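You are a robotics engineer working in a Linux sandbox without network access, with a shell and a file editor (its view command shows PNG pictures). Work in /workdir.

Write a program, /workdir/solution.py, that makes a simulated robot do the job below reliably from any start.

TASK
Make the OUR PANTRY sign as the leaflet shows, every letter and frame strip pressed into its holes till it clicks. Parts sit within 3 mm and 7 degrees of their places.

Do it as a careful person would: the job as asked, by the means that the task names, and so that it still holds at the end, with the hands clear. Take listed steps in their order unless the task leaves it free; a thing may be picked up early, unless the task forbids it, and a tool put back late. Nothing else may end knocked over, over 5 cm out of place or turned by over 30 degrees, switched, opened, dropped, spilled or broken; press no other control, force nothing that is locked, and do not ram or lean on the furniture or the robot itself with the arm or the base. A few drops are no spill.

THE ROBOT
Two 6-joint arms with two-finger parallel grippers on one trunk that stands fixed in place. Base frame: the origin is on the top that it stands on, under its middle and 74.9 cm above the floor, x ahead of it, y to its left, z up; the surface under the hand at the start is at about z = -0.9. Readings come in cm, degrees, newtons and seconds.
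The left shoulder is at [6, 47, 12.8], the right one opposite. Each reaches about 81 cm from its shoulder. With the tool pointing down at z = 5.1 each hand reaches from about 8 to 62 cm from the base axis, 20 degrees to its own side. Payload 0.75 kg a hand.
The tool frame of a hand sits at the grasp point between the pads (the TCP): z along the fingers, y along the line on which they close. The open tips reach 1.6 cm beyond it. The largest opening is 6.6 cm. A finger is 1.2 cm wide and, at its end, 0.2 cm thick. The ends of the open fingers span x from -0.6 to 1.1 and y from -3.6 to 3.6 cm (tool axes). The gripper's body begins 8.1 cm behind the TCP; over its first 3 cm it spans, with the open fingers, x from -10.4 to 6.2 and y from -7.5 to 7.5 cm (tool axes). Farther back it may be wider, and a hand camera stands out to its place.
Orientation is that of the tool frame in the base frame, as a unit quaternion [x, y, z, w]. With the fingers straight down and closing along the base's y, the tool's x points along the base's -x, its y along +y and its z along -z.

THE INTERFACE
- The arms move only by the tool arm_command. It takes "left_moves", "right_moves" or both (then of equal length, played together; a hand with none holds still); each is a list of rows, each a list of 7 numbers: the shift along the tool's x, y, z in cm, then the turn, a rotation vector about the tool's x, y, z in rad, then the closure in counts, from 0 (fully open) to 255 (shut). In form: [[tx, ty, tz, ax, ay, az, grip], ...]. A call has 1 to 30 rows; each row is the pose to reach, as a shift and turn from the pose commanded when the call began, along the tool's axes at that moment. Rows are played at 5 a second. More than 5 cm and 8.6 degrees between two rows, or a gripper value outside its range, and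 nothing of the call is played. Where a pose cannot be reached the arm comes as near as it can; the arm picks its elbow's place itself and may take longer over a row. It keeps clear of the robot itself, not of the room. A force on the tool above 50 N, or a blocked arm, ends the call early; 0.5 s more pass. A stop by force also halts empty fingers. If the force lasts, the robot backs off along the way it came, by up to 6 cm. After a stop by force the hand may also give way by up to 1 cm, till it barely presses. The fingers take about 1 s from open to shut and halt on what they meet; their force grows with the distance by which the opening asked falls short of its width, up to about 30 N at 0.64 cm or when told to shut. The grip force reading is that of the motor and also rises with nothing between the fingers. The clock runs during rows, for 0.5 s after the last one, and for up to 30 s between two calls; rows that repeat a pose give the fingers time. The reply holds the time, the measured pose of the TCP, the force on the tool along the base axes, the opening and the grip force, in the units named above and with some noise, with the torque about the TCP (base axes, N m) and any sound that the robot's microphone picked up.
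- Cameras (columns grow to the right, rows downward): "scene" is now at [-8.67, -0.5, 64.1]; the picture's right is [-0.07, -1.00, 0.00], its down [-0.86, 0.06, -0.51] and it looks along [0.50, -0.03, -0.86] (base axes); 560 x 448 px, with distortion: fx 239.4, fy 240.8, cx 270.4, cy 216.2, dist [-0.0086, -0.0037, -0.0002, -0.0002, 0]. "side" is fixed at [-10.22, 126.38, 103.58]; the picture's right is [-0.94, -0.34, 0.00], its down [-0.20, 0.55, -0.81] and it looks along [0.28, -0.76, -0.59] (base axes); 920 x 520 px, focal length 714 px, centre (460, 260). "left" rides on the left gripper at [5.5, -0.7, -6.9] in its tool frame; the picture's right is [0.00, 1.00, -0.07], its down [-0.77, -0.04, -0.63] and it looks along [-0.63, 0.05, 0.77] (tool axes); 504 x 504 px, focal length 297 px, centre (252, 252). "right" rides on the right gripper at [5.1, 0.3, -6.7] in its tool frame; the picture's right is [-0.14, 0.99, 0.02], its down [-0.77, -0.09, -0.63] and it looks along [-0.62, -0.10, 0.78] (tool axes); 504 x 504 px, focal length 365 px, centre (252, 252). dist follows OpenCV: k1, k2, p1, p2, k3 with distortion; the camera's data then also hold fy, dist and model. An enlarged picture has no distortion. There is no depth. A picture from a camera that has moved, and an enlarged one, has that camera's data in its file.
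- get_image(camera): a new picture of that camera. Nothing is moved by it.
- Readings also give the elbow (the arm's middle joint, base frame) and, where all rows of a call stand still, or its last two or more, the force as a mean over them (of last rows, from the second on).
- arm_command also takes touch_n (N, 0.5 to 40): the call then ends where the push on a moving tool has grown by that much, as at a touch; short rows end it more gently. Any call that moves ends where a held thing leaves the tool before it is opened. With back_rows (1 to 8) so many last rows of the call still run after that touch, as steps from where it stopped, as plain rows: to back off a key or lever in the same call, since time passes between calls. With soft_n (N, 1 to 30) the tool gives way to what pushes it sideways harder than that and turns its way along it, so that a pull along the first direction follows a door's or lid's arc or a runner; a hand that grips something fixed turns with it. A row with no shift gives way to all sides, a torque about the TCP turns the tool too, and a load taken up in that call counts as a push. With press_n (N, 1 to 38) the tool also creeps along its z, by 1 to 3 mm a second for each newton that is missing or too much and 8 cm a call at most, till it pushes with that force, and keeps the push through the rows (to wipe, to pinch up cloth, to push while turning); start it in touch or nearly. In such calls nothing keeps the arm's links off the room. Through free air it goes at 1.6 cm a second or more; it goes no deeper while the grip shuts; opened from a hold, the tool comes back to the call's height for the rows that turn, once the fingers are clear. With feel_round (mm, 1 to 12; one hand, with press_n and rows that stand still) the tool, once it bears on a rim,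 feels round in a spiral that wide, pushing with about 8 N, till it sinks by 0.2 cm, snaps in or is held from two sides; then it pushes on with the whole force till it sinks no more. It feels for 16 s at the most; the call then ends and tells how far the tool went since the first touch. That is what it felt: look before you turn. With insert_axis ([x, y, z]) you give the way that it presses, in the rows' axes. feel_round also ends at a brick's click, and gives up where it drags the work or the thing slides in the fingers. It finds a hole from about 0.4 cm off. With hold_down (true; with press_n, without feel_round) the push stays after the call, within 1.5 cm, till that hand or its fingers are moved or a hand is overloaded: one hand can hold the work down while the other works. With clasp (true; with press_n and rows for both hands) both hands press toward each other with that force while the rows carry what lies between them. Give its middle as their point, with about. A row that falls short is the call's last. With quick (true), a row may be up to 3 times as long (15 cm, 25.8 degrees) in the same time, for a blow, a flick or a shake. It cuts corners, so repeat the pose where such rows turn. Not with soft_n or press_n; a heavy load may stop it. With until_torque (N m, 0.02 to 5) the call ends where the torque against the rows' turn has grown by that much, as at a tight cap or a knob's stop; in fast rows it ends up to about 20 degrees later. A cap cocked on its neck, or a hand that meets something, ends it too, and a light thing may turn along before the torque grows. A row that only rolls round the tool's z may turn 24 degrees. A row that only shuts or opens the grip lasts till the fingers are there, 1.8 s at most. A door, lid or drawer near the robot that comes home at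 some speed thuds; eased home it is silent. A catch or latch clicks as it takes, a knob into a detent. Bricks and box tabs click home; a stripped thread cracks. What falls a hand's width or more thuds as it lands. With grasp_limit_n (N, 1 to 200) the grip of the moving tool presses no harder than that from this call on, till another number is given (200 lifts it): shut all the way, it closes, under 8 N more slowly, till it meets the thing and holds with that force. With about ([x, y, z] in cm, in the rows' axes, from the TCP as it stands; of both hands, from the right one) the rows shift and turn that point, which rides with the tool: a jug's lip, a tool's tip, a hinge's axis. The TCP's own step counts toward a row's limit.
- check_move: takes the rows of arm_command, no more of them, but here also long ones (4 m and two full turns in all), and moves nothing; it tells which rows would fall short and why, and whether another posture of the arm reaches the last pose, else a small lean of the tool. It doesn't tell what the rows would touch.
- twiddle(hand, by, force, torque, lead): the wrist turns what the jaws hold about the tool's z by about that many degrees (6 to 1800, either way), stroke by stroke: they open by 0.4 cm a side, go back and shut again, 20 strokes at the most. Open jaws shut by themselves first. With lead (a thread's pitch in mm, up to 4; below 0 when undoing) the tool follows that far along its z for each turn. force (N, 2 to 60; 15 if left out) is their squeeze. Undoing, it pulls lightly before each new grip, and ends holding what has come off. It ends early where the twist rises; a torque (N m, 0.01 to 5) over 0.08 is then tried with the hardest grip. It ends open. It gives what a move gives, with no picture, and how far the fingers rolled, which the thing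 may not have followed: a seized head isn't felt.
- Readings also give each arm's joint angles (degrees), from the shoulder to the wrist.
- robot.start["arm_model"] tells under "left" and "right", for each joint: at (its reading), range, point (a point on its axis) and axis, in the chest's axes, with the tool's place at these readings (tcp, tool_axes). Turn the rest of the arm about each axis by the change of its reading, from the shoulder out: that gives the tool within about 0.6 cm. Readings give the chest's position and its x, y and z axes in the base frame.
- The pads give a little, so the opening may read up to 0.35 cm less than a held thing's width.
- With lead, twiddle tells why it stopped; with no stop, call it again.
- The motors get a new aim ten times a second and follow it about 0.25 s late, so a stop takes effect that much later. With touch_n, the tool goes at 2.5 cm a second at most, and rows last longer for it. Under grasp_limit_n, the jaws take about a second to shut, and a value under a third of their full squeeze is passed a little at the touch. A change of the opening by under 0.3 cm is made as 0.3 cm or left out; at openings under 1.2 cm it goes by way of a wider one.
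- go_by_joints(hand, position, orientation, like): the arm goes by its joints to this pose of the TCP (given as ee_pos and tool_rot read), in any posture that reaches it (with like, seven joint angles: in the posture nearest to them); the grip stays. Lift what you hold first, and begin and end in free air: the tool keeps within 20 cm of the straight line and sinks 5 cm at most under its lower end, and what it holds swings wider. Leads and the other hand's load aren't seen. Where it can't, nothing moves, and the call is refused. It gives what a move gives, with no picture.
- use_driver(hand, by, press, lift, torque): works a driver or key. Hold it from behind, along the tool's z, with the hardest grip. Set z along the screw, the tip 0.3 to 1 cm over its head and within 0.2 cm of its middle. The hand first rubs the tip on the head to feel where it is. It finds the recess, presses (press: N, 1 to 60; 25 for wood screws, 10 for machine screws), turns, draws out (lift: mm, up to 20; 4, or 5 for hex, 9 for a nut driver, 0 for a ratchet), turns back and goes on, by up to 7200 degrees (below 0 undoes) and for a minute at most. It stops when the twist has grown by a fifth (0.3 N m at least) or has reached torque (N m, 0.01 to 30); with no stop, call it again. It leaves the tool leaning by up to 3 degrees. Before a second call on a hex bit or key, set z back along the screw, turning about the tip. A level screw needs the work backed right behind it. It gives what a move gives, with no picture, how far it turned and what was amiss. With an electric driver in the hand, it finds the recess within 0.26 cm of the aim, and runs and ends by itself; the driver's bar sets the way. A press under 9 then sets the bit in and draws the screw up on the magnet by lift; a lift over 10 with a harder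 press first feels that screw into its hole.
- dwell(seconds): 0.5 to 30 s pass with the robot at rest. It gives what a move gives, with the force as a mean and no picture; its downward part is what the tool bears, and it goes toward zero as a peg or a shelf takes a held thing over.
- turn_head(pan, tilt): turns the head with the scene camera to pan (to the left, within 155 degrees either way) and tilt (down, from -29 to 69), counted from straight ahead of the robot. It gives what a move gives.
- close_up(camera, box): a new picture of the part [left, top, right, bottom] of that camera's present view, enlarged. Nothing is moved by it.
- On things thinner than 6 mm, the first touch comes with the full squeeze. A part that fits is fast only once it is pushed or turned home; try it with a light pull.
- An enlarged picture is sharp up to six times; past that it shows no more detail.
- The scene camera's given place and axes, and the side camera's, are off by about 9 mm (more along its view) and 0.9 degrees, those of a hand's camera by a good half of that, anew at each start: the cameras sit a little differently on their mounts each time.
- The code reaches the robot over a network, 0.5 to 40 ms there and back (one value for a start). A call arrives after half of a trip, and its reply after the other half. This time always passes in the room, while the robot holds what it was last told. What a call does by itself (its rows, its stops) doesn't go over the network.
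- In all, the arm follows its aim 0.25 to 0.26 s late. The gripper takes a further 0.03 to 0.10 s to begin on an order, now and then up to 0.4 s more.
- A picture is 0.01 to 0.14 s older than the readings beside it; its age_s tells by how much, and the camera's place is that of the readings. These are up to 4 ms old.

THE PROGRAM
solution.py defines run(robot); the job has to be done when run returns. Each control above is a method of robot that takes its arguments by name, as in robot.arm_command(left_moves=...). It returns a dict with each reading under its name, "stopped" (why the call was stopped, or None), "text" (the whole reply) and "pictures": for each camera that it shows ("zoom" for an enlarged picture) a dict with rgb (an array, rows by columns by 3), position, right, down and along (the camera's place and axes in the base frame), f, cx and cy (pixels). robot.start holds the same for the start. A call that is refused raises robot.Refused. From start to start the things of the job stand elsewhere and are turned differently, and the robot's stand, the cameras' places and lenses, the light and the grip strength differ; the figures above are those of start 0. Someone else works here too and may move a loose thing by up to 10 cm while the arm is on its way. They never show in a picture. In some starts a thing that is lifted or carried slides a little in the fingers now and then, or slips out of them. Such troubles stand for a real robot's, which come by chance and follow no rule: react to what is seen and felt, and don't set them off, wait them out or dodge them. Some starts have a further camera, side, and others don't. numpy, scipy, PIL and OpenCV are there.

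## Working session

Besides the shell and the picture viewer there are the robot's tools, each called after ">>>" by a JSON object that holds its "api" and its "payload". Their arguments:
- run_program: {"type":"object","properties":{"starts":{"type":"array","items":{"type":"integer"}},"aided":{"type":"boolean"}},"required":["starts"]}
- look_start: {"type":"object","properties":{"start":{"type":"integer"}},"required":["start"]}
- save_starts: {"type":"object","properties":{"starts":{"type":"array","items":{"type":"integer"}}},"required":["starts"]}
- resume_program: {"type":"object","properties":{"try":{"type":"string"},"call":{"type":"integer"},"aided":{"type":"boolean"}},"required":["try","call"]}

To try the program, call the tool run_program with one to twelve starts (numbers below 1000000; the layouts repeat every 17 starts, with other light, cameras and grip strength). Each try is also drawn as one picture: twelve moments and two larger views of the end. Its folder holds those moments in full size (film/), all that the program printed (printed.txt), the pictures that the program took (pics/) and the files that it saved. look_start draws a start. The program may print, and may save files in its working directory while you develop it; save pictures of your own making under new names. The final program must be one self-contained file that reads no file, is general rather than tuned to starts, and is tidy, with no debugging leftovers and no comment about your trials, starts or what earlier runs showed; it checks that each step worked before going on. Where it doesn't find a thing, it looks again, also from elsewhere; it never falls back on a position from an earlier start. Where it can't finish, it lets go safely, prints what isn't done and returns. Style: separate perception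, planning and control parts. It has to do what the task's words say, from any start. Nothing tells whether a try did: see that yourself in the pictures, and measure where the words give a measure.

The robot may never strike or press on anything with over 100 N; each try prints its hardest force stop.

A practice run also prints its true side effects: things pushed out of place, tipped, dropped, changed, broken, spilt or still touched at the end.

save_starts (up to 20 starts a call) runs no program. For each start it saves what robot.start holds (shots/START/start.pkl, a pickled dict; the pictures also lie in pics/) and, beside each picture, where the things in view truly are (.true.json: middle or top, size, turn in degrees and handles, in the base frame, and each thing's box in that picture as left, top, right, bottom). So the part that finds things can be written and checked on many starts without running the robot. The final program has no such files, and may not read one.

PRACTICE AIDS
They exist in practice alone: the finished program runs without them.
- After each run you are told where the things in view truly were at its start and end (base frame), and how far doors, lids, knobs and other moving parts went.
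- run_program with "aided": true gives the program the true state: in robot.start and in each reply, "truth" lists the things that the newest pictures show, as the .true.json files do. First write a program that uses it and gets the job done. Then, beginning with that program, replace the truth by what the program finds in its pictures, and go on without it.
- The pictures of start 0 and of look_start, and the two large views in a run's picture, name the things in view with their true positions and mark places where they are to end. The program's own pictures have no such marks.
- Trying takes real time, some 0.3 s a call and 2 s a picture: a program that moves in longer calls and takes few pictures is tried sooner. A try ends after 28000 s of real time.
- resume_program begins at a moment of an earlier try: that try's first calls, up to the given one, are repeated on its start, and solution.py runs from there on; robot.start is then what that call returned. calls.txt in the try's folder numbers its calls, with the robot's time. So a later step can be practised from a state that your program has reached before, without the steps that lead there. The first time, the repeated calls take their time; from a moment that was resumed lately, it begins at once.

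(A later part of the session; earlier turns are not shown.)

```bash
cd /workdir && wc -l dev/src/* 2>/dev/null || ls
```

```text
__pycache__
dev
pics
runs
shots
solution.py
src
start0
```

```bash
cd /workdir && ls; ls dev | head -100; cat dev/build.sh
```

```text
__pycache__
dev
pics
runs
shots
solution.py
src
start0
a.jpg
a.png
b.jpg
base0.py
build.sh
cal_tmp.py
e1.py
e2.py
e3.py
e4.py
e5.py
ecommon.py
ed.py
exp.py
holes0.npy
holes1.npy
kin0.py
letters.pkl
lg.sh
m1.py
m2.py
m3.py
m4.py
m5.py
m6.py
m7.py
m8.py
m9.py
mkcal.py
mont.py
mosaic.npy
o1.pkl
o1.py
o2.pkl
o2.py
o3.py
o4.py
o5.py
o6.py
obs4.pkl
rec.py
rp.py
scenes0.png
scenes1.png
sol.py
src_v1
stats.py
t1.py
t2.py
t3.py
t4.py
t5.py
t6.py
t7.py
t8.py
t9.py
util.py
#!/bin/bash
cd /workdir
cat src/*.py > dev/sol.py
if [ "$1" = final ]; then cat src/*.py | grep -v '# DEBUG$' > solution.py; else cat src/*.py $1 dev/rec.py > solution.py; fi
python3 -m py_compile solution.py
```

```bash
cd /workdir && wc -l src/* && cat src/00_geometry.py && cut -c1-150 src/10_kitdata.py | head -30 && cat src/11_kit.py
```

```text
   121 src/00_geometry.py
    48 src/10_kitdata.py
   288 src/11_kit.py
   150 src/20_robot.py
   216 src/30_views.py
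   302 src/31_parts.py
   304 src/40_planning.py
   229 src/50_control.py
   426 src/60_job.py
  2084 total
"""Builds the OUR PANTRY sign with two arms.

Parts of the file: geometry, the kit, the robot's model, perception, planning, control, the job.
Lengths are in cm, forces in N and angles in rad; a pose is a 4 x 4 matrix in the base frame.
"""
import itertools
from collections import Counter
from dataclasses import dataclass, replace

import cv2
import numpy as np
from scipy.ndimage import maximum_filter
from scipy.optimize import least_squares
from scipy.spatial import ConvexHull, cKDTree
from scipy.spatial.transform import Rotation

# ======================================================================================
# Geometry
# ======================================================================================

DEG = np.pi / 180
UP = np.array([0.0, 0.0, 1.0])
DOWN = np.diag([-1.0, 1.0, -1.0])  # fingers straight down, camera looking ahead
norm = np.linalg.norm
inv = np.linalg.inv


def rot_x(angle):
    c, s = np.cos(angle), np.sin(angle)
    return np.array([[1, 0, 0], [0, c, -s], [0, s, c]])


def rot_y(angle):
    c, s = np.cos(angle), np.sin(angle)
    return np.array([[c, 0, s], [0, 1, 0], [-s, 0, c]])


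def rot_z(angle):
    c, s = np.cos(angle), np.sin(angle)
    return np.array([[c, -s, 0], [s, c, 0], [0, 0, 1]])


def make_pose(rotation=None, position=(0, 0, 0)):
    pose = np.eye(4)
    pose[:3, 3] = position
    if rotation is not None:
        pose[:3, :3] = rotation
    return pose


def shifted(pose, shift):
    return make_pose(pose[:3, :3], pose[:3, 3] + shift)


def from_vector(vector):
    """Pose from a shift and a rotation vector."""
    return make_pose(cv2.Rodrigues(np.array(vector[3:6], float))[0], vector[:3])


def to_vector(pose):
    return np.r_[pose[:3, 3], Rotation.from_matrix(pose[:3, :3]).as_rotvec()]


def nudged(pose, vector):
    """The pose shifted, and turned about its own origin, along the base axes."""
    step = from_vector(vector)
    return make_pose(step[:3, :3] @ pose[:3, :3], pose[:3, 3] + step[:3, 3])


def difference(pose, reference):
    """The vector that nudges the reference onto the pose."""
    return to_vector(make_pose(pose[:3, :3] @ reference[:3, :3].T, pose[:3, 3] - reference[:3, 3]))


def transform(pose, points):
    return np.asarray(points, float) @ pose[:3, :3].T + pose[:3, 3]


def at_height(points, z):
    points = np.asarray(points, float)
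    return np.concatenate([points[..., :2], np.full(points.shape[:-1] + (1,), z)], axis=-1)


def unit(vectors):
    return vectors / np.maximum(norm(vectors, axis=-1, keepdims=True), 1e-12)


def grid(*axes):
    return np.stack(np.meshgrid(*axes, indexing='ij'), axis=-1).reshape(-1, len(axes))


def yaw_of(pose):
    return np.arctan2(pose[1, 0], pose[0, 0])


def angle_between(a, b):
    return np.arccos(np.clip(unit(a) @ unit(b), -1, 1))


def turn_onto(a, b):
    """The least rotation that takes one direction onto another."""
    return Rotation.align_vectors([b], [a])[0].as_matrix()


def distance_to_segment(points, a, b):
    along = np.clip((points - a) @ (b - a) / max((b - a) @ (b - a), 1e-9), 0, 1)
    return norm(points - a - along[..., None] * (b - a), axis=-1)


def sample(image, pixels):
    """Interpolated values of an image at an array of (column, row) places."""
    flat = np.clip(pixels, -1e4, 1e4).astype(np.float32).reshape(-1, 2)
    rows = np.pad(flat, ((0, -len(flat) % 256 + 256), (0, 0))).reshape(-1, 256, 2)
    values = cv2.remap(image, rows, None, cv2.INTER_LINEAR, borderMode=cv2.BORDER_REPLICATE)
    return values.reshape(-1, *image.shape[2:])[:len(flat)].reshape(pixels.shape[:-1] + image.shape[2:])


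class Setback(Exception):
    """A step did not work; the job may try it again."""


# ======================================================================================
# The kit, at its nominal size. Its true size is measured at every start.
# ======================================================================================

LETTER_OUTLINES = {
    'O': [[(2.09, 0), (1.99, -0.82), (1.71, -1.47), (1.28, -1.98), (0.67, -2.28), (0.02, -2.36),
           (-0.72, -2.27), (-1.33, -1.94), (-1.66, -1.55), (-1.97, -0.9), (-2.09, -0.04), (-2.01, 0.79),
           (-1.73, 1.46), (-1.35, 1.95), (-0.7, 2.26), (-0.03, 2.35), (0.71, 2.26), (1.31, 1.94),
           (1.7, 1.49), (2, 0.79)],
          [(1.01, 0.07), (0.89, -0.77), (0.52, -1.27), (-0.02, -1.41), (-0.51, -1.29), (-0.86, -0.8),
           (-1.01, -0.06), (-0.9, 0.76), (-0.52, 1.26), (-0.06, 1.39), (0.53, 1.26), (0.89, 0.76)]],
    'U': [[(-2.04, 2.34), (-0.85, 2.33), (-0.84, -0.56), (-0.71, -1.08), (-0.38, -1.31), (0.27, -1.35),
           (0.67, -1.08), (0.84, -0.63), (0.84, 2.33), (2.04, 2.34), (2.04, -0.8), (1.83, -1.45),
           (1.45, -1.89), (0.84, -2.22), (0.03, -2.34), (-0.74, -2.26), (-1.42, -2.02), (-1.84, -1.48),
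           (-2.04, -0.86)]],
    'R': [[(-2.05, 2.19), (0.5, 2.2), (1.18, 2), (1.62, 1.56), (1.8, 0.79), (1.56, 0.04), (0.96, -0.43),
           (2.05, -2.18), (0.8, -2.2), (-0.15, -0.62), (-0.93, -0.62), (-0.93, -2.18), (-2.04, -2.18)],
          [(-0.93, 1.31), (0.24, 1.3), (0.6, 1.1), (0.64, 0.61), (0.3, 0.3), (-0.93, 0.3)]],
    'P': [[(-1.92, 2.25), (0.52, 2.26), (1.31, 2.05), (1.72, 1.54), (1.94, 0.78), (1.71, -0.05),
           (1.18, -0.55), (0.57, -0.76), (-0.73, -0.76), (-0.77, -2.25), (-1.93, -2.27)],
          [(-0.74, 1.32), (0.35, 1.31), (0.67, 1.04), (0.68, 0.51), (0.38, 0.19), (-0.75, 0.17)]],
    'A': [[(-0.57, 2.31), (0.58, 2.31), (2.04, -2.3), (0.97, -2.29), (0.64, -1.19), (-0.61, -1.19),
           (-0.97, -2.29), (-2.04, -2.31)],
          [(0.01, 0.99), (0.39, -0.25), (-0.36, -0.25)]],
    'N': [[(-1.93, 2.21), (-0.7, 2.2), (0.87, -0.55), (0.87, 2.2), (1.93, 2.21), (1.93, -2.21),
           (0.66, -2.21), (-0.87, 0.5), (-0.88, -2.2), (-1.93, -2.22)]],
    'T': [[(-2, 2.31), (2.01, 2.32), (1.96, 1.36), (0.59, 1.36), (0.59, -2.32), (-0.59, -2.31),
           (-0.59, 1.36), (-1.96, 1.36)]],
    'Y': [[(-2.04, 2.27), (-0.9, 2.26), (-0.01, 0.64), (0.9, 2.26), (2.04, 2.26), (0.55, -0.4),
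           (0.55, -2.26), (-0.55, -2.23), (-0.55, -0.42)]],
STRIP_SIZES = {'long strip': (33.6, 12.0), 'short strip': (16.66, 5.5)}  # length, peg to middle
STRIP_WIDTH, STRIP_HEIGHT, STRIP_ROUNDING, LETTER_HEIGHT, PEG_LENGTH = 1.6, 1.8, 0.15, 1.4, 0.8
SIGN_SIZE = np.array([33.6, 20.0, 1.3])
HOLDER_HEIGHT = 1.4
HOLE_RADIUS = (0.28, 0.33)  # for letters, for strips
LEAFLET_WIDTH, LEAFLET_LENGTH, LEAFLET_LEAN = 42.0, 29.7, 27 * DEG

# The leaflet's steps; each part with its place (x, y, turn in degrees) on the sign.
LEAFLET_STEPS = [
    [('U', 0.02, 3.61, 0), ('R', 4.825, 3.615, 0), ('O', -4.79, 3.64, 0)],
    [('A', -7.01, -3.67, 0), ('N', -2.34, -3.66, 0), ('P', -11.69, -3.73, 0)],
    [('R', 7.075, -3.675, 0), ('T', 2.3, -3.67, 0), ('Y', 11.75, -3.62, 0)],
    [('long strip', 0, 9.2, 0), ('long strip', 0, -9.2, 0)],
    [('short strip', -16, 0, 90), ('short strip', 16, 0, 90)],
]


def lightness(rgb):
    return rgb @ np.float32([0.25, 0.5, 0.25])


def warmth(rgb):
    """A shade in which the grey letters are darker than wood, even than wood in their shadow."""
    return np.maximum(rgb @ np.float32([1.1, 0.2, -0.45]), 0)


def greenness(rgb):
    """A shade in which the red-brown strips are darker than other wood."""
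    return np.maximum(rgb @ np.float32([-0.2, 1.1, 0.1]), 0)


def paleness(rgb):
    """A shade in which paper is lighter than wood, however they are lit."""
    return 200 * (rgb[..., 2] + 5) / (rgb[..., 0] + 10)


@dataclass
class Edges:
    """Points on a body's edges as one eye sees them. Each has the direction, across its edge and the line of
    sight, in which the picture gets lighter, and is either on the body's outline or on a crease."""
    points: np.ndarray
    lighter: np.ndarray
    outline: np.ndarray

    def __getitem__(self, chosen):
        return Edges(self.points[chosen], self.lighter[chosen], self.outline[chosen])

    def __add__(self, other):
        return Edges(np.vstack([self.points, other.points]), np.vstack([self.lighter, other.lighter]),
                     np.r_[self.outline, other.outline])

    def placed(self, pose):
        return Edges(transform(pose, self.points), self.lighter @ pose[:3, :3].T, self.outline)


def across_edges(points, tangents, side, eye):
    """Directions at right angles to the edges and to the lines of sight, toward the given side."""
    across = unit(np.cross(tangents, eye - points))
    return across * np.sign((across * side).sum(axis=1, keepdims=True))


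class Shape:
    """A flat part with two pegs. Its frame lies in its underside, with z up through its face."""

    FIELD_STEP, FIELD_BORDER = 0.025, 3.0

    def __init__(self, kind, scale):
        self.kind, self.is_letter = kind, kind in LETTER_OUTLINES
        self.shade, self.rounding = (warmth, 0.0) if self.is_letter else (greenness, STRIP_ROUNDING * scale)
        if self.is_letter:
            loops, pegs, height = LETTER_OUTLINES[kind], LETTER_PEGS[kind], LETTER_HEIGHT
        else:
            length, peg = STRIP_SIZES[kind]
            loops = [np.array([(-1, -1), (1, -1), (1, 1), (-1, 1)]) * (length / 2, STRIP_WIDTH / 2)]
            pegs, height = [(-peg, 0), (peg, 0)], STRIP_HEIGHT
        self.scale, self.height, self.peg_length = scale, height * scale, PEG_LENGTH * scale
        self.loops = [self._oriented(np.array(loop) * scale, k == 0) for k, loop in enumerate(loops)]
        self.half_size = abs(self.loops[0]).max(axis=0)
        self.middle = UP * self.height / 2
        self.pegs = at_height(np.array(pegs) * scale, 0)
        self.peg_tips = at_height(self.pegs, -self.peg_length)
        self.corners = np.vstack([at_height(self.loops[0], z) for z in (0, self.height)] + [self.peg_tips])
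        reversible = kind in 'ON' or not self.is_letter
        self.symmetries = [make_pose(rot_z(k * np.pi)) for k in range(1 + reversible)]
        self._make_field()
        self._make_edges()
        self._make_rests()

    @staticmethod
    def _oriented(loop, outer):
        """The loop run so that the material lies to its left."""
        return loop if (cv2.contourArea(np.float32(loop), True) > 0) == outer else loop[::-1]

    def _make_field(self):
        self._field_origin = -self.half_size - self.FIELD_BORDER
        columns, rows = np.ceil(-2 * self._field_origin / self.FIELD_STEP).astype(int)
        inside = np.zeros((rows, columns), np.uint8)
        loops = [np.int32(np.round((loop - self._field_origin) / self.FIELD_STEP)) for loop in self.loops]
        cv2.fillPoly(inside, loops, 1)
        self._field = self.FIELD_STEP * (cv2.distanceTransform(1 - inside, cv2.DIST_L2, 5)
                                         - cv2.distanceTransform(inside, cv2.DIST_L2, 5))

    def _make_edges(self):
        """Points on the edges, each with its tangent and the normals of the two faces that meet there."""
        edges = []
        for loop in self.loops:
            starts = at_height(loop, 0)
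            ends = np.roll(starts, -1, axis=0)
            tangents = unit(ends - starts)
            normals = np.cross(tangents, UP)
            for k, (start, end, tangent, normal) in enumerate(zip(starts, ends, tangents, normals)):
                count = int(np.clip(round(norm(end - start) / 0.22), 2, 44))
                for share in (np.arange(count) + 0.6) / (count + 0.2):
                    point = start + share * (end - start)
                    edges += [(point + UP * self.height, tangent, UP, normal), (point, tangent, -UP, normal)]
                convex = np.cross(tangents[k - 1], tangent)[2] > 0
                if convex and tangents[k - 1] @ tangent < 0.6:
                    for share in np.linspace(0.2, 0.8, 3 if self.is_letter else 6):
                        edges.append((start + UP * self.height * share, UP, normals[k - 1], normal))
        self._edges = np.swapaxes(edges, 0, 1)

    def edges_from(self, eye):
        """The part is darker than its ground, and a letter's face is lighter than its sides."""
        points, tangents, first, second = self._edges
        facing = [(normal * unit(eye - points)).sum(axis=1) for normal in (first, second)]
        outline = facing[0] * facing[1] < 0
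        seen = outline | ((first[:, 2] > 0.5) & (facing[0] > 0) & (facing[1] > 0.2) & self.is_letter)
        (points, tangents, first, second), outline = self._edges[:, seen], outline[seen]
        side = np.where(outline[:, None], first + second, -second)
        edges = Edges(points, across_edges(points, tangents, side, eye), outline)
        cramped = outline & self.hides(points + 0.3 * edges.lighter, eye, 0.0)
        edges.points = points + self.rounding * (edges.lighter - side)
        return edges[~cramped & ~self.hides(points + 0.06 * (first + second), eye, 0.0)]

    def outline_distance(self, points):
        """Signed distance from the outline, in the part's plane; negative inside."""
        return sample(self._field, (points[..., :2] - self._field_origin) / self.FIELD_STEP)

    def distance(self, points):
        return np.maximum(self.outline_distance(points), abs(points[..., 2] - self.height / 2) - self.height / 2)

    def hides(self, points, eye, margin):
        """Whether the part, grown by the margin, stands between each point and the eye."""
        ray = eye - points
        ray[abs(ray) < 1e-9] = 1e-9
        reach = np.r_[self.half_size, self.height / 2] + margin
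        near, far = (self.middle - reach - points) / ray, (self.middle + reach - points) / ray
        enter = np.maximum(np.minimum(near, far).max(axis=1), 0)
        leave = np.minimum(np.maximum(near, far).min(axis=1), 1)
        hidden = leave > enter
        if self.is_letter and hidden.any():
            shares = np.linspace(enter[hidden], leave[hidden], 14, axis=1)
            way = points[hidden, None] + shares[..., None] * ray[hidden, None]
            hidden[hidden] = self.outline_distance(way).min(axis=1) < margin
        return hidden

    def _make_rests(self):
        """The poses in which the part rests on a bare surface at z = 0, with the tilt that would topple each."""
        rows, columns = np.nonzero(self._field < 0)
        weight = self.middle + at_height(self._field_origin + self.FIELD_STEP * np.r_[columns.mean(), rows.mean()], 0)
        self.rests = []
        for *normal, offset in ConvexHull(self.corners).equations:
            turn = turn_onto(normal, -UP)
            pose = make_pose(turn, -at_height(turn @ weight, offset))
            corners = transform(pose, self.corners)
            footing = cv2.convexHull(np.float32(corners[corners[:, 2] < 0.04, :2]))
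            margin = np.arctan2(cv2.pointPolygonTest(footing, (0, 0), True), transform(pose, weight)[2])
            if margin > 4 * DEG and all(angle_between(pose[2, :3], rest[2, :3]) > 20 * DEG for rest, _ in self.rests):
                self.rests.append((pose, margin))
        self.rests = [(pose, margin) for pose, margin in self.rests if transform(pose, weight)[2] < 4]


@dataclass(eq=False)
class Part:
    """A body at a pose, with how well the pictures bear it out, the picture in which it was found,
    and whether it has been seen from more sides since."""
    shape: object
    pose: np.ndarray
    score: float = 0.0
    view: object = None
    inspected: bool = False

    @property
    def middle(self):
        return transform(self.pose, self.shape.middle)

    def edges_from(self, eye, others=()):
        edges = self.shape.edges_from(transform(inv(self.pose), eye)).placed(self.pose)
        for other in others:
            if other is not self:
                edges = edges[~other.hides(edges.points, eye)]
        return edges

    def hides(self, points, eye, margin=0.12):
        to_part = inv(self.pose)
        return self.shape.hides(transform(to_part, points), transform(to_part, eye), margin)

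    def distance(self, points):
        return self.shape.distance(transform(inv(self.pose), points))


def slot_pose(slot, scale):
    _, x, y, turn = slot
    return make_pose(rot_z(turn * DEG), (x * scale, y * scale, 0))


def slot_holes(slot):
    kind = slot[0]
    pegs = LETTER_PEGS.get(kind) or [(side * STRIP_SIZES[kind][1], 0) for side in (-1, 1)]
    return transform(slot_pose(slot, 1.0), at_height(pegs, 0))


SLOTS = [slot for step in LEAFLET_STEPS for slot in step]
SIGN_HOLES = np.vstack([slot_holes(slot) for slot in SLOTS])


class Board:
    """The sign with the parts that sit on it. Its frame lies in the middle of its face, with x along the words."""

    shade = staticmethod(lightness)

    def __init__(self, scale):
        self.scale, self.half_size, self.middle = scale, SIGN_SIZE[:2] * scale / 2, np.zeros(3)
        self.seated = {}
        corners = at_height(np.array([(-1, -1), (1, -1), (1, 1), (-1, 1), (-1, -1)]) * self.half_size, 0)
        rim = [(point, np.cross(UP, unit(b - a))) for a, b in zip(corners, corners[1:])
               for point in np.linspace(a, b, 42)[1:-1]]
        rays = [rot_z(k * np.pi / 6)[:, 0] for k in range(12)]
        holes = [((hole + ray * HOLE_RADIUS[slot[0] in STRIP_SIZES]) * scale, ray)
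                 for slot in SLOTS for hole in slot_holes(slot) for ray in rays]
        self._points, self._lighter = np.swapaxes(rim + holes, 0, 1)

    def edges_from(self, eye):
        lighter = across_edges(self._points, np.cross(self._lighter, UP), self._lighter, eye)
        edges, parts = Edges(self._points, lighter, np.ones(len(lighter), bool)), list(self.seated.values())
        for part in parts:
            edges = edges[~part.hides(edges.points, eye)]
        return sum((part.edges_from(eye, parts) for part in parts), edges)


class Leaflet:
    """The leaflet on its stand. Its frame lies in the middle of its foot, with x toward its back."""

    middle, half_size = np.zeros(3), np.array([12, LEAFLET_WIDTH / 2])
    shade = staticmethod(paleness)
    SLOPE = rot_y(LEAFLET_LEAN)

    def edges_from(self, eye):
        """Its foot and the lower part of its sides; the paper is paler than the table."""
        _, across, up = self.SLOPE.T
        edges = [(across * y, across, up) for y in np.linspace(-1, 1, 50) * (LEAFLET_WIDTH / 2 - 0.5)]
        edges += [(across * side * LEAFLET_WIDTH / 2 + up * rise, up, -side * across)
                  for side in (-1, 1) for rise in np.linspace(0.5, 6, 20)]
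        points, tangents, inward = np.swapaxes(edges, 0, 1)
        return Edges(points, across_edges(points, tangents, inward, eye), np.ones(len(points), bool))

    def distance(self, points):
        behind, across, up = np.moveaxis(points @ self.SLOPE, -1, 0)
        outside = np.array([-behind, abs(across) - LEAFLET_WIDTH / 2, up - LEAFLET_LENGTH])
        return norm(np.maximum(outside, 0), axis=0) + np.minimum(outside.max(axis=0), 0)


class Bench:
    """What is known of the things on the table."""

    def __init__(self, sign_pose, scale):
        self.scale, self.table = scale, sign_pose[2, 3] - SIGN_SIZE[2] * scale
        self.holder_top = self.table + HOLDER_HEIGHT * scale
        self.shapes = {kind: Shape(kind, scale) for kind in [*LETTER_OUTLINES, *STRIP_SIZES]}
        self.sign, self.leaflet = Part(Board(scale), sign_pose), None
        self.loose, self.holder_marks = [], []
        self.mirages = []  # what looked like a part from afar, but not from near by

    @property
    def seated(self):
        return [Part(part.shape, self.sign.pose @ part.pose) for part in self.sign.shape.seated.values()]

    @property
    def open_slots(self):
        return [slot for slot in SLOTS if slot not in self.sign.shape.seated]

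    def goals(self, slot):
        return [self.sign.pose @ slot_pose(slot, self.scale) @ turn for turn in self.shapes[slot[0]].symmetries]

    def seat(self, slot):
        self.sign.shape.seated[slot] = Part(self.shapes[slot[0]], slot_pose(slot, self.scale))
```

```bash
cd /workdir && cat src/20_robot.py src/30_views.py
```

```text
# ======================================================================================
# The robot's model
# ======================================================================================

HANDS = ('left', 'right')
FULL_GAP = 6.6
FINGER_END = np.array([0.37, 0.0, 1.6])  # middle of the shut fingers' end, in the tool frame
# The head's post with its foot, and the arms' stands: both ends and the radius of each.
TRUNK = [((0, 0, 0), (0, 0, 7), 4.8), ((0, 0, 7), (-10, 0, 58), 3.0),
         ((6, 47, 0), (6, 47, 12), 10.0), ((6, -47, 0), (6, -47, 12), 10.0)]


def other_hand(hand):
    return HANDS[hand == HANDS[0]]


def finger_section(back):
    """Corners (x, y outward from the pad, z) of a finger, so far back from its end:
    outer near, inner near, inner far and outer far, as the hand's camera sees them."""
    near, far = 0.87 + 0.193 * back, -0.13 - 0.358 * back
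    inner, outer = 0.098 * back - 0.015, 0.14 + 0.461 * back
    return at_height([(near, outer), (near, inner), (far, inner), (far, outer)], FINGER_END[2] - back)


def on_fingers(points, gap):
    """Points of one finger, placed on both fingers in the tool frame."""
    return [(points + (0, gap / 2, 0)) * (1, side, 1) for side in (-1, 1)]


def hand_balls(tool, gap=FULL_GAP):
    """Balls (x, y, z, radius) round the rail, the camera, the housing, the wrist and the roots of the fingers."""
    balls = [(x, y, -9.6, 1.9) for x in (-1.7, 1.7) for y in (-5.9, -3, 0, 3, 5.9)]
    balls += [(6.3, 0, -7.8, 2.2), (-7.9, 0, -10.6, 3.1), (-4.5, 0, -12, 2.0)]
    balls += [(0, 0, -13, 3.8), (0, 0, -17, 3.8), (0, 0, -21.6, 4.2)]
    balls += [(x, side * (gap / 2 + y), z, radius) for side in (-1, 1)
              for x, y, z, radius in ((-0.3, 1.9, -6, 2.3), (0, 1.1, -2.7, 1.6))]
    balls = np.array(balls)
    return np.column_stack([transform(tool, balls[:, :3]), balls[:, 3]])


def ball_gap(balls, others):
    """The least gap between two sets of balls."""
    centres = norm(balls[..., :, None, :3] - others[..., None, :, :3], axis=-1)
    return (centres - balls[..., :, None, 3] - others[..., None, :, 3]).min(axis=(-1, -2))


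class Kinematics:
    """One arm: its joints as read, and the corrections that give the true places of tool and camera."""

    def __init__(self, start, hand):
        model = start['arm_model'][hand]
        self.hand, self.side = hand, 1 if hand == 'left' else -1
        self._used = [k for k, (low, high) in enumerate(model['range']) if high > low]
        points = np.array(model['point'])[self._used] + start['chest position']
        axes = np.array(model['axis'])[self._used]
        tool = make_pose(np.transpose(model['tool_axes']), start[hand + '_ee_pos'])
        self.shoulder, elbow, wrist = points[1], points[2], points[4]
        self.lengths = norm(np.diff([self.shoulder, elbow, wrist, tool[:3, 3]], axis=0), axis=1)
        self._signs = np.sign([axes[0, 2], 1, 1, axes[3] @ (wrist - elbow), 1, axes[5] @ tool[:3, 2]])
        self._crank = angle_between(elbow - self.shoulder, UP) - model['at'][self._used[1]] * DEG
        self.limits = np.sort(np.array(model['range'])[self._used] * self._signs[:, None] * DEG, axis=1)
        self.stated_mount = from_vector(to_vector(inv(tool) @ stated_pose(start['pictures'][hand])))
        self.set_errors(np.zeros(len(ARM_ERROR_SPREAD)))

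    def set_errors(self, errors):
        self.offsets, self.give = errors[:6], errors[6:10]
        self.mount = self.stated_mount @ from_vector(errors[10:16])

    def chain(self, q):
        """Places of shoulder, elbow, wrist and TCP, the joints' axes and the tool's rotation."""
        base = rot_z(q[0])
        elbow = self.shoulder + base @ rot_y(q[1] + self._crank)[:, 2] * self.lengths[0]
        forearm = base @ rot_y(q[1] + q[2]) @ rot_z(q[3])
        wrist = elbow + forearm[:, 2] * self.lengths[1]
        tool = forearm @ rot_y(q[4]) @ rot_z(q[5])
        places = np.array([self.shoulder, elbow, wrist, wrist + tool[:, 2] * self.lengths[2]])
        return places, np.array([UP, base[:, 1], base[:, 1], forearm[:, 2], forearm[:, 1], tool[:, 2]]), tool

    def forward(self, q):
        places, _, rotation = self.chain(q)
        return make_pose(rotation, places[3])

    def jacobian(self, q, point=None):
        places, axes, _ = self.chain(q)
        point = places[3] if point is None else point
        return np.vstack([np.cross(axes, point - places[[0, 0, 1, 2, 2, 2]]).T, axes.T])

    def balls(self, q, gap=FULL_GAP):
        """Balls round the hand and the forearm."""
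        (_, elbow, wrist, point), _, rotation = self.chain(q + self._error(q))
        forearm = np.column_stack([np.linspace(wrist, elbow, 8)[1:], np.full(7, 4.8)])
        return np.vstack([hand_balls(make_pose(rotation, point), gap), forearm])

    def inverse(self, pose):
        """Joints for a pose, with the elbow up and the wrist bent down; None if out of reach."""
        upper, lower, tool = self.lengths
        wrist = pose[:3, 3] - tool * pose[:3, 2] - self.shoulder
        cosine = (wrist @ wrist - upper ** 2 - lower ** 2) / (2 * upper * lower)
        if abs(cosine) >= 1:
            return None
        bend, turn = np.arccos(cosine), np.arctan2(wrist[1], wrist[0])
        lift = np.arccos(wrist[2] / norm(wrist)) - np.arctan2(lower * np.sin(bend), upper + lower * cosine)
        rest = (rot_z(turn) @ rot_y(lift + bend)).T @ pose[:3, :3]
        return np.array([turn, lift - self._crank, bend + self._crank, np.arctan2(rest[1, 2], rest[0, 2]),
                         np.arccos(np.clip(rest[2, 2], -1, 1)), np.arctan2(rest[2, 1], -rest[2, 0])])

    def joints_in(self, reply):
        """The joints as read, refined by the finer reading of the tool's pose."""
        q = np.array(reply[self.hand + '_joint angles'])[self._used] * self._signs * DEG
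        read = make_pose(Rotation.from_quat(reply[self.hand + '_tool_rot']).as_matrix(), reply[self.hand + '_ee_pos'])
        weights = np.repeat([0.04, 0.8], 3)
        rows = np.vstack([self.jacobian(q) * weights[:, None], np.eye(6)])
        return q + np.linalg.lstsq(rows, np.r_[difference(read, self.forward(q)) * weights, np.zeros(6)])[0]

    def load(self, q):
        """The share of its greatest gravity load that each joint bears."""
        (shoulder, elbow, wrist, _), axes, tool = self.chain(q)
        hand = tool[:, 2]
        forearm = 0.85 * unit(wrist - elbow) + 0.15 * hand
        arm = 0.65 * unit(elbow - shoulder) + 0.35 * forearm
        levers = np.array([UP, arm, forearm, hand, hand, UP])
        return levers[:, 0] * axes[:, 1] - levers[:, 1] * axes[:, 0]

    def _error(self, q):
        return self.offsets + np.r_[0, self.give, 0] * self.load(q)

    def tool_pose(self, q):
        """Where the tool truly is when the joints read q."""
        return self.forward(q + self._error(q))

    def joints_for(self, pose):
        """The readings at which the tool truly has this pose; None unless it is well within reach."""
        true = self.inverse(pose)
        if true is None:
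            return None
        q = true - self._error(true - self._error(true))
        inside = np.all(q > self.limits[:, 0] + 5 * DEG) and np.all(q < self.limits[:, 1] - 5 * DEG)
        return q if inside and q[2] - self._crank > 20 * DEG and q[4] > 15 * DEG else None


def stated_pose(picture):
    """A camera's pose as its picture gives it: x to the right, y down, z along the view."""
    left, _, right = np.linalg.svd(np.column_stack([picture['right'], picture['down'], picture['along']]))
    return make_pose(left @ right, picture['position'])


# Joint zeros, give under load of four joints, and the shift and turn of the camera on its bracket.
ARM_ERROR_SPREAD = np.r_[np.array([1, 1, 1, 2, 2, 5, 0.7, 0.7, 0.7, 0.7]) * DEG, 0.4, 0.4, 0.8, [0.5 * DEG] * 3]


# ======================================================================================
# Perception
# ======================================================================================

class View:
    """An undistorted picture with its camera's pose, the doubt (slack) about that pose,
    and a mask of where the robot is in the way."""

    def __init__(self, picture, pose, slack=0.04):
        self.rgb = np.asarray(picture['rgb'], np.float32)
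        self.size, self._shades = np.array(self.rgb.shape[1::-1]), {}
        self.f, self.centre = picture['f'], np.array([picture['cx'], picture['cy']]) - 0.5
        self.pose, self.stated, self.slack = pose, stated_pose(picture), slack
        self.covered = np.zeros(self.rgb.shape[:2], np.uint8)

    @property
    def eye(self):
        return self.pose[:3, 3]

    def project(self, points, camera=None):
        camera = self.pose if camera is None else camera
        local = (points - camera[:3, 3]) @ camera[:3, :3]
        return local[..., :2] / np.maximum(local[..., 2:], 0.05) * self.f + self.centre

    def on_plane(self, pixels, z, camera=None):
        camera = self.pose if camera is None else camera
        rays = at_height((pixels - self.centre) / self.f, 1) @ camera[:3, :3].T
        return camera[:3, 3] + rays * (z - camera[2, 3]) / np.minimum(rays[..., 2:], -1e-3)

    def pixels_per_cm(self, points):
        return self.f / np.maximum((points - self.eye) @ self.pose[:3, 2], 1.0)

    def cover(self, points):
        """Marks the convex body with these corners as being in the way."""
        ahead = points[(points - self.eye) @ self.pose[:3, 2] > 0.3]
        if len(ahead) > 2:
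            cv2.fillConvexPoly(self.covered, cv2.convexHull(np.int32(self.project(ahead).round())), 1)

    def cover_balls(self, balls):
        surface = unit(grid(*[(-1.0, 0.0, 1.0)] * 3))
        for ball in balls:
            self.cover(ball[:3] + surface * (1.1 * ball[3] + 0.3))

    def grey(self, shade=lightness):
        if shade not in self._shades:
            self._shades[shade] = shade(cv2.GaussianBlur(self.rgb, (0, 0), 0.7))
        return self._shades[shade]

    def shows(self, pixels, border=3):
        inside = np.all((pixels > border) & (pixels < self.size - 1 - border), axis=-1)
        return inside & (sample(self.covered, pixels) == 0)


def finger_hulls(gap, margin):
    """Corners of the two fingers in the tool frame, grown by the margin except at their pads."""
    growth = margin * np.array([(1, 1, 1), (1, -0.3, 1), (-1, -0.3, 1), (-1, 1, 1)])
    return on_fingers(np.vstack([finger_section(0) + growth, finger_section(7.5) * (1.3, 1.3, 1)
                                 + growth - [(0, 0, 0), (0, 0.5, 0), (0, 0.5, 0), (0, 0, 0)]]), gap)


def find_spots(view):
    """Middles of the small dark ellipses on a light ground."""
    grey = view.grey()
    ground = cv2.morphologyEx(grey, cv2.MORPH_CLOSE, np.ones((51, 51), np.uint8))
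    count, labels, stats, middles = cv2.connectedComponentsWithStats(np.uint8(grey < 0.58 * ground), connectivity=4)
    turns = np.arange(32) * np.pi / 16
    rays, spots = np.arange(32), []
    for label in range(1, count):
        x, y, width, height, area = stats[label]
        if area < 5 or max(width, height) > 60 or not view.shows(middles[label], max(width, height) / 2 + 3):
            continue
        rows, columns = np.nonzero(labels[y:y + height, x:x + width] == label)
        spread, axes = np.linalg.eigh(np.cov(columns, rows, bias=True) + np.eye(2) / 12)
        radii = 2 * np.sqrt(spread)
        if area < 0.8 * np.pi * radii.prod() or radii[1] > 3.5 * radii[0]:
            continue
        rim = np.column_stack([np.cos(turns), np.sin(turns)]) @ (axes * radii) @ axes.T
        reach = rim + 3 * unit(rim)
        profiles = sample(grey, middles[label] + reach[:, None] * np.linspace(0, 1, 24)[:, None])
        light = np.median(profiles[:, -1])
        level = (light + profiles.min(axis=1)) / 2
        step = np.argmax(profiles > level[:, None], axis=1)
        if np.mean((profiles[:, -1] > 0.65 * light) & (step > 0)) < 0.9 or profiles.min() > 0.55 * light:
            continue
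        inner, outer = profiles[rays, step - 1], profiles[rays, step]
        crossing = (step - 1 + (level - inner) / (outer - inner + 1e-6)) / 23
        outline = (middles[label] + reach * crossing[:, None])[step > 0]
        spots.append(cv2.fitEllipse(np.float32(outline))[0])
    return np.reshape(spots, (-1, 2))


@dataclass
class SignSight:
    """A camera's pose in the frame of the nominal sign, with its covariance and the holes that gave it."""
    camera: np.ndarray
    covariance: np.ndarray
    count: int


def hole_pairings(points, holes, count=6):
    """The likeliest ways to lay the points (complex numbers) onto the pattern of holes."""
    tree = cKDTree(np.column_stack([holes.real, holes.imag]))
    first, second = np.nonzero(~np.eye(len(holes), dtype=bool))
    pairs = [(i, j) for i, j in itertools.combinations(range(len(points)), 2) if 5 < abs(points[i] - points[j]) < 16]
    found = []
    for i, j in pairs[::len(pairs) // 40 + 1]:
        factors = (holes[second] - holes[first]) / (points[j] - points[i])
        keep = abs(abs(factors) - 1) < 0.2
        laid = (points - points[i]) * factors[keep, None] + holes[first[keep], None]
        misses, nearest = tree.query(np.stack([laid.real, laid.imag], axis=-1))
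        merit = np.exp(-(misses / 0.35) ** 2).sum(axis=1)
        if len(merit):
            found.append((merit.max(), misses[merit.argmax()], nearest[merit.argmax()]))
    return [entry[1:] for entry in sorted(found, key=lambda entry: -entry[0])[:count]]


def sight_sign(view, z, scale, holes=SIGN_HOLES, least=10):
    """Recognises the sign by its pattern of holes, wherever it lies near the height z."""
    spots, best = find_spots(view), None
    if len(spots) < least:
        return None
    flat = view.on_plane(spots, z) / scale
    tree = cKDTree(holes)
    lens = np.array([[view.f, 0, view.centre[0]], [0, view.f, view.centre[1]], [0, 0, 1]])
    for misses, nearest in hole_pairings(flat[:, 0] + 1j * flat[:, 1], holes[:, 0] + 1j * holes[:, 1]):
        for tolerance in (0.5, 0.5, 0.3, 0.15, 0.1):
            used = misses < tolerance
            if len(set(nearest[used])) < 6:
                break
            matched, pixels = holes[nearest[used]], spots[used]
            _, turn, shift = cv2.solvePnP(matched, pixels, lens, None, flags=cv2.SOLVEPNP_SQPNP)
            camera = inv(from_vector(np.r_[shift.ravel(), turn.ravel()]))
            misses, nearest = tree.query(view.on_plane(spots, 0, camera))
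        else:
            level = angle_between(camera[2, :3], view.pose[2, :3]) < 12 * DEG
            if level and len(matched) >= least and (best is None or len(matched) > len(best[1])):
                best = camera, matched, pixels
    if best is None:
        return None
    camera, matched, pixels = best
    fit = least_squares(lambda x: (view.project(matched, camera @ from_vector(x)) - pixels).ravel() / 0.15,
                        np.zeros(6), loss='soft_l1')
    return SignSight(camera @ from_vector(fit.x), inv(fit.jac.T @ fit.jac), len(matched))


def steepest_rise(grey, pixels, normals, reach):
    """How far along each normal the picture brightens most, within the reach in pixels."""
    steps = np.arange(-reach, reach + 0.1, 0.5)
    slopes = np.gradient(sample(grey, pixels[:, None] + steps[:, None] * normals[:, None]), axis=1)
    best, rows = slopes[:, 1:-1].argmax(axis=1) + 1, np.arange(len(pixels))
    before, peak, after = (slopes[rows, best + k] for k in (-1, 0, 1))
    return steps[best] + np.clip(0.25 * (before - after) / (before - 2 * peak + after - 1e-9), -0.5, 0.5)


def find_finger_ends(views, gap, mount):
    """The ends of the two open fingers in the frame of the hand's camera, from pictures taken with it."""
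    view = views[0]
    grey = np.log(np.mean([each.grey() for each in views], axis=0) + 60)
    end = finger_section(0)
    lines = [(finger_section(2.5)[0], end[0], 14), (end[1], end[2], 8), (end[2], finger_section(3.5)[2], 14)]
    points = np.vstack([np.linspace(a, b, count + 2)[1:-1] for a, b, count in lines])
    ahead = points + np.vstack([np.tile(0.001 * (b - a), (count, 1)) for a, b, count in lines])
    sides = np.repeat([-1, 1], len(points))[:, None]
    points, ahead = np.vstack(on_fingers(points, gap)), np.vstack(on_fingers(ahead, gap))
    normals = unit(view.project(ahead, mount) - view.project(points, mount))[:, ::-1] * (-1, 1) * sides
    shifts = grid(np.arange(-1.2, 1.21, 0.08), np.arange(-1.2, 1.21, 0.08), np.arange(-2.1, 2.11, 0.15))
    pixels = view.project(transform(inv(mount), points) - shifts[:, None], np.eye(4))
    soft = cv2.GaussianBlur(grey, (0, 0), 2)
    contrast = np.minimum(sample(soft, pixels + 2 * normals) - sample(soft, pixels - 2 * normals), 0.6)
    change = np.r_[shifts[contrast.sum(axis=1).argmax()], 0, 0, 0]
    for reach in (6, 3, 2):
        pixels = view.project(points, mount @ from_vector(change))
        edges = pixels + normals * steepest_rise(np.exp(grey), pixels, normals, reach)[:, None]

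        def misfit(x):
            return np.r_[((view.project(points, mount @ from_vector(x)) - edges) * normals).sum(axis=1) / 0.3,
                         x / ARM_ERROR_SPREAD[10:]]
        change = least_squares(misfit, change, loss='soft_l1', x_scale='jac').x
    return transform(inv(mount @ from_vector(change)), on_fingers(FINGER_END, gap))


def whitened(sight, camera, scale, slack):
    """How far a camera's pose over the sign is from what it saw, in standard deviations."""
    miss = to_vector(inv(sight.camera) @ make_pose(camera[:3, :3], camera[:3, 3] / scale))
    covariance = sight.covariance + np.diag(np.repeat([slack, slack / 20], 3) ** 2)
    return np.linalg.solve(np.linalg.cholesky(covariance), miss)


def calibrate(sign, scene_camera, scene_sights, arms):
    """Solves for the sign's pose and scale, the scene camera's pose and the errors of the arms.

    Each arm comes as (kinematics, [(joints, sight), ...], finger ends as its camera sees them);
    the kinematics are corrected in place."""
    spread = np.r_[10, 10, 3, 1, 0.1, 1, 1, 2, [DEG] * 3, np.tile(ARM_ERROR_SPREAD, len(arms))]

    def unpack(x):
        x = x * spread
        for (kinematics, _, _), errors in zip(arms, x[11:].reshape(len(arms), len(ARM_ERROR_SPREAD))):
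            kinematics.set_errors(errors)
        return nudged(sign, np.r_[x[:3], 0, 0, x[3]]), 1 + x[4], scene_camera @ from_vector(x[5:11])

    def misfit(x):
        pose, scale, camera = unpack(x)
        to_sign = inv(pose)
        terms = [x] + [whitened(sight, to_sign @ camera, scale, 0.005) for sight in scene_sights]
        for kinematics, sights, finger_ends in arms:
            terms += [whitened(sight, to_sign @ kinematics.tool_pose(q) @ kinematics.mount, scale, 0.025)
                      for q, sight in sights]
            terms.append((transform(kinematics.mount, finger_ends) - on_fingers(FINGER_END, FULL_GAP)).ravel() / 0.03)
        return np.concatenate(terms)

    fit = least_squares(misfit, np.zeros(len(spread)), max_nfev=8)
    fit = least_squares(misfit, fit.x, loss='soft_l1', f_scale=2.0, max_nfev=8)
    return (*unpack(fit.x), np.sqrt(np.mean(fit.fun[len(spread):] ** 2)))
```

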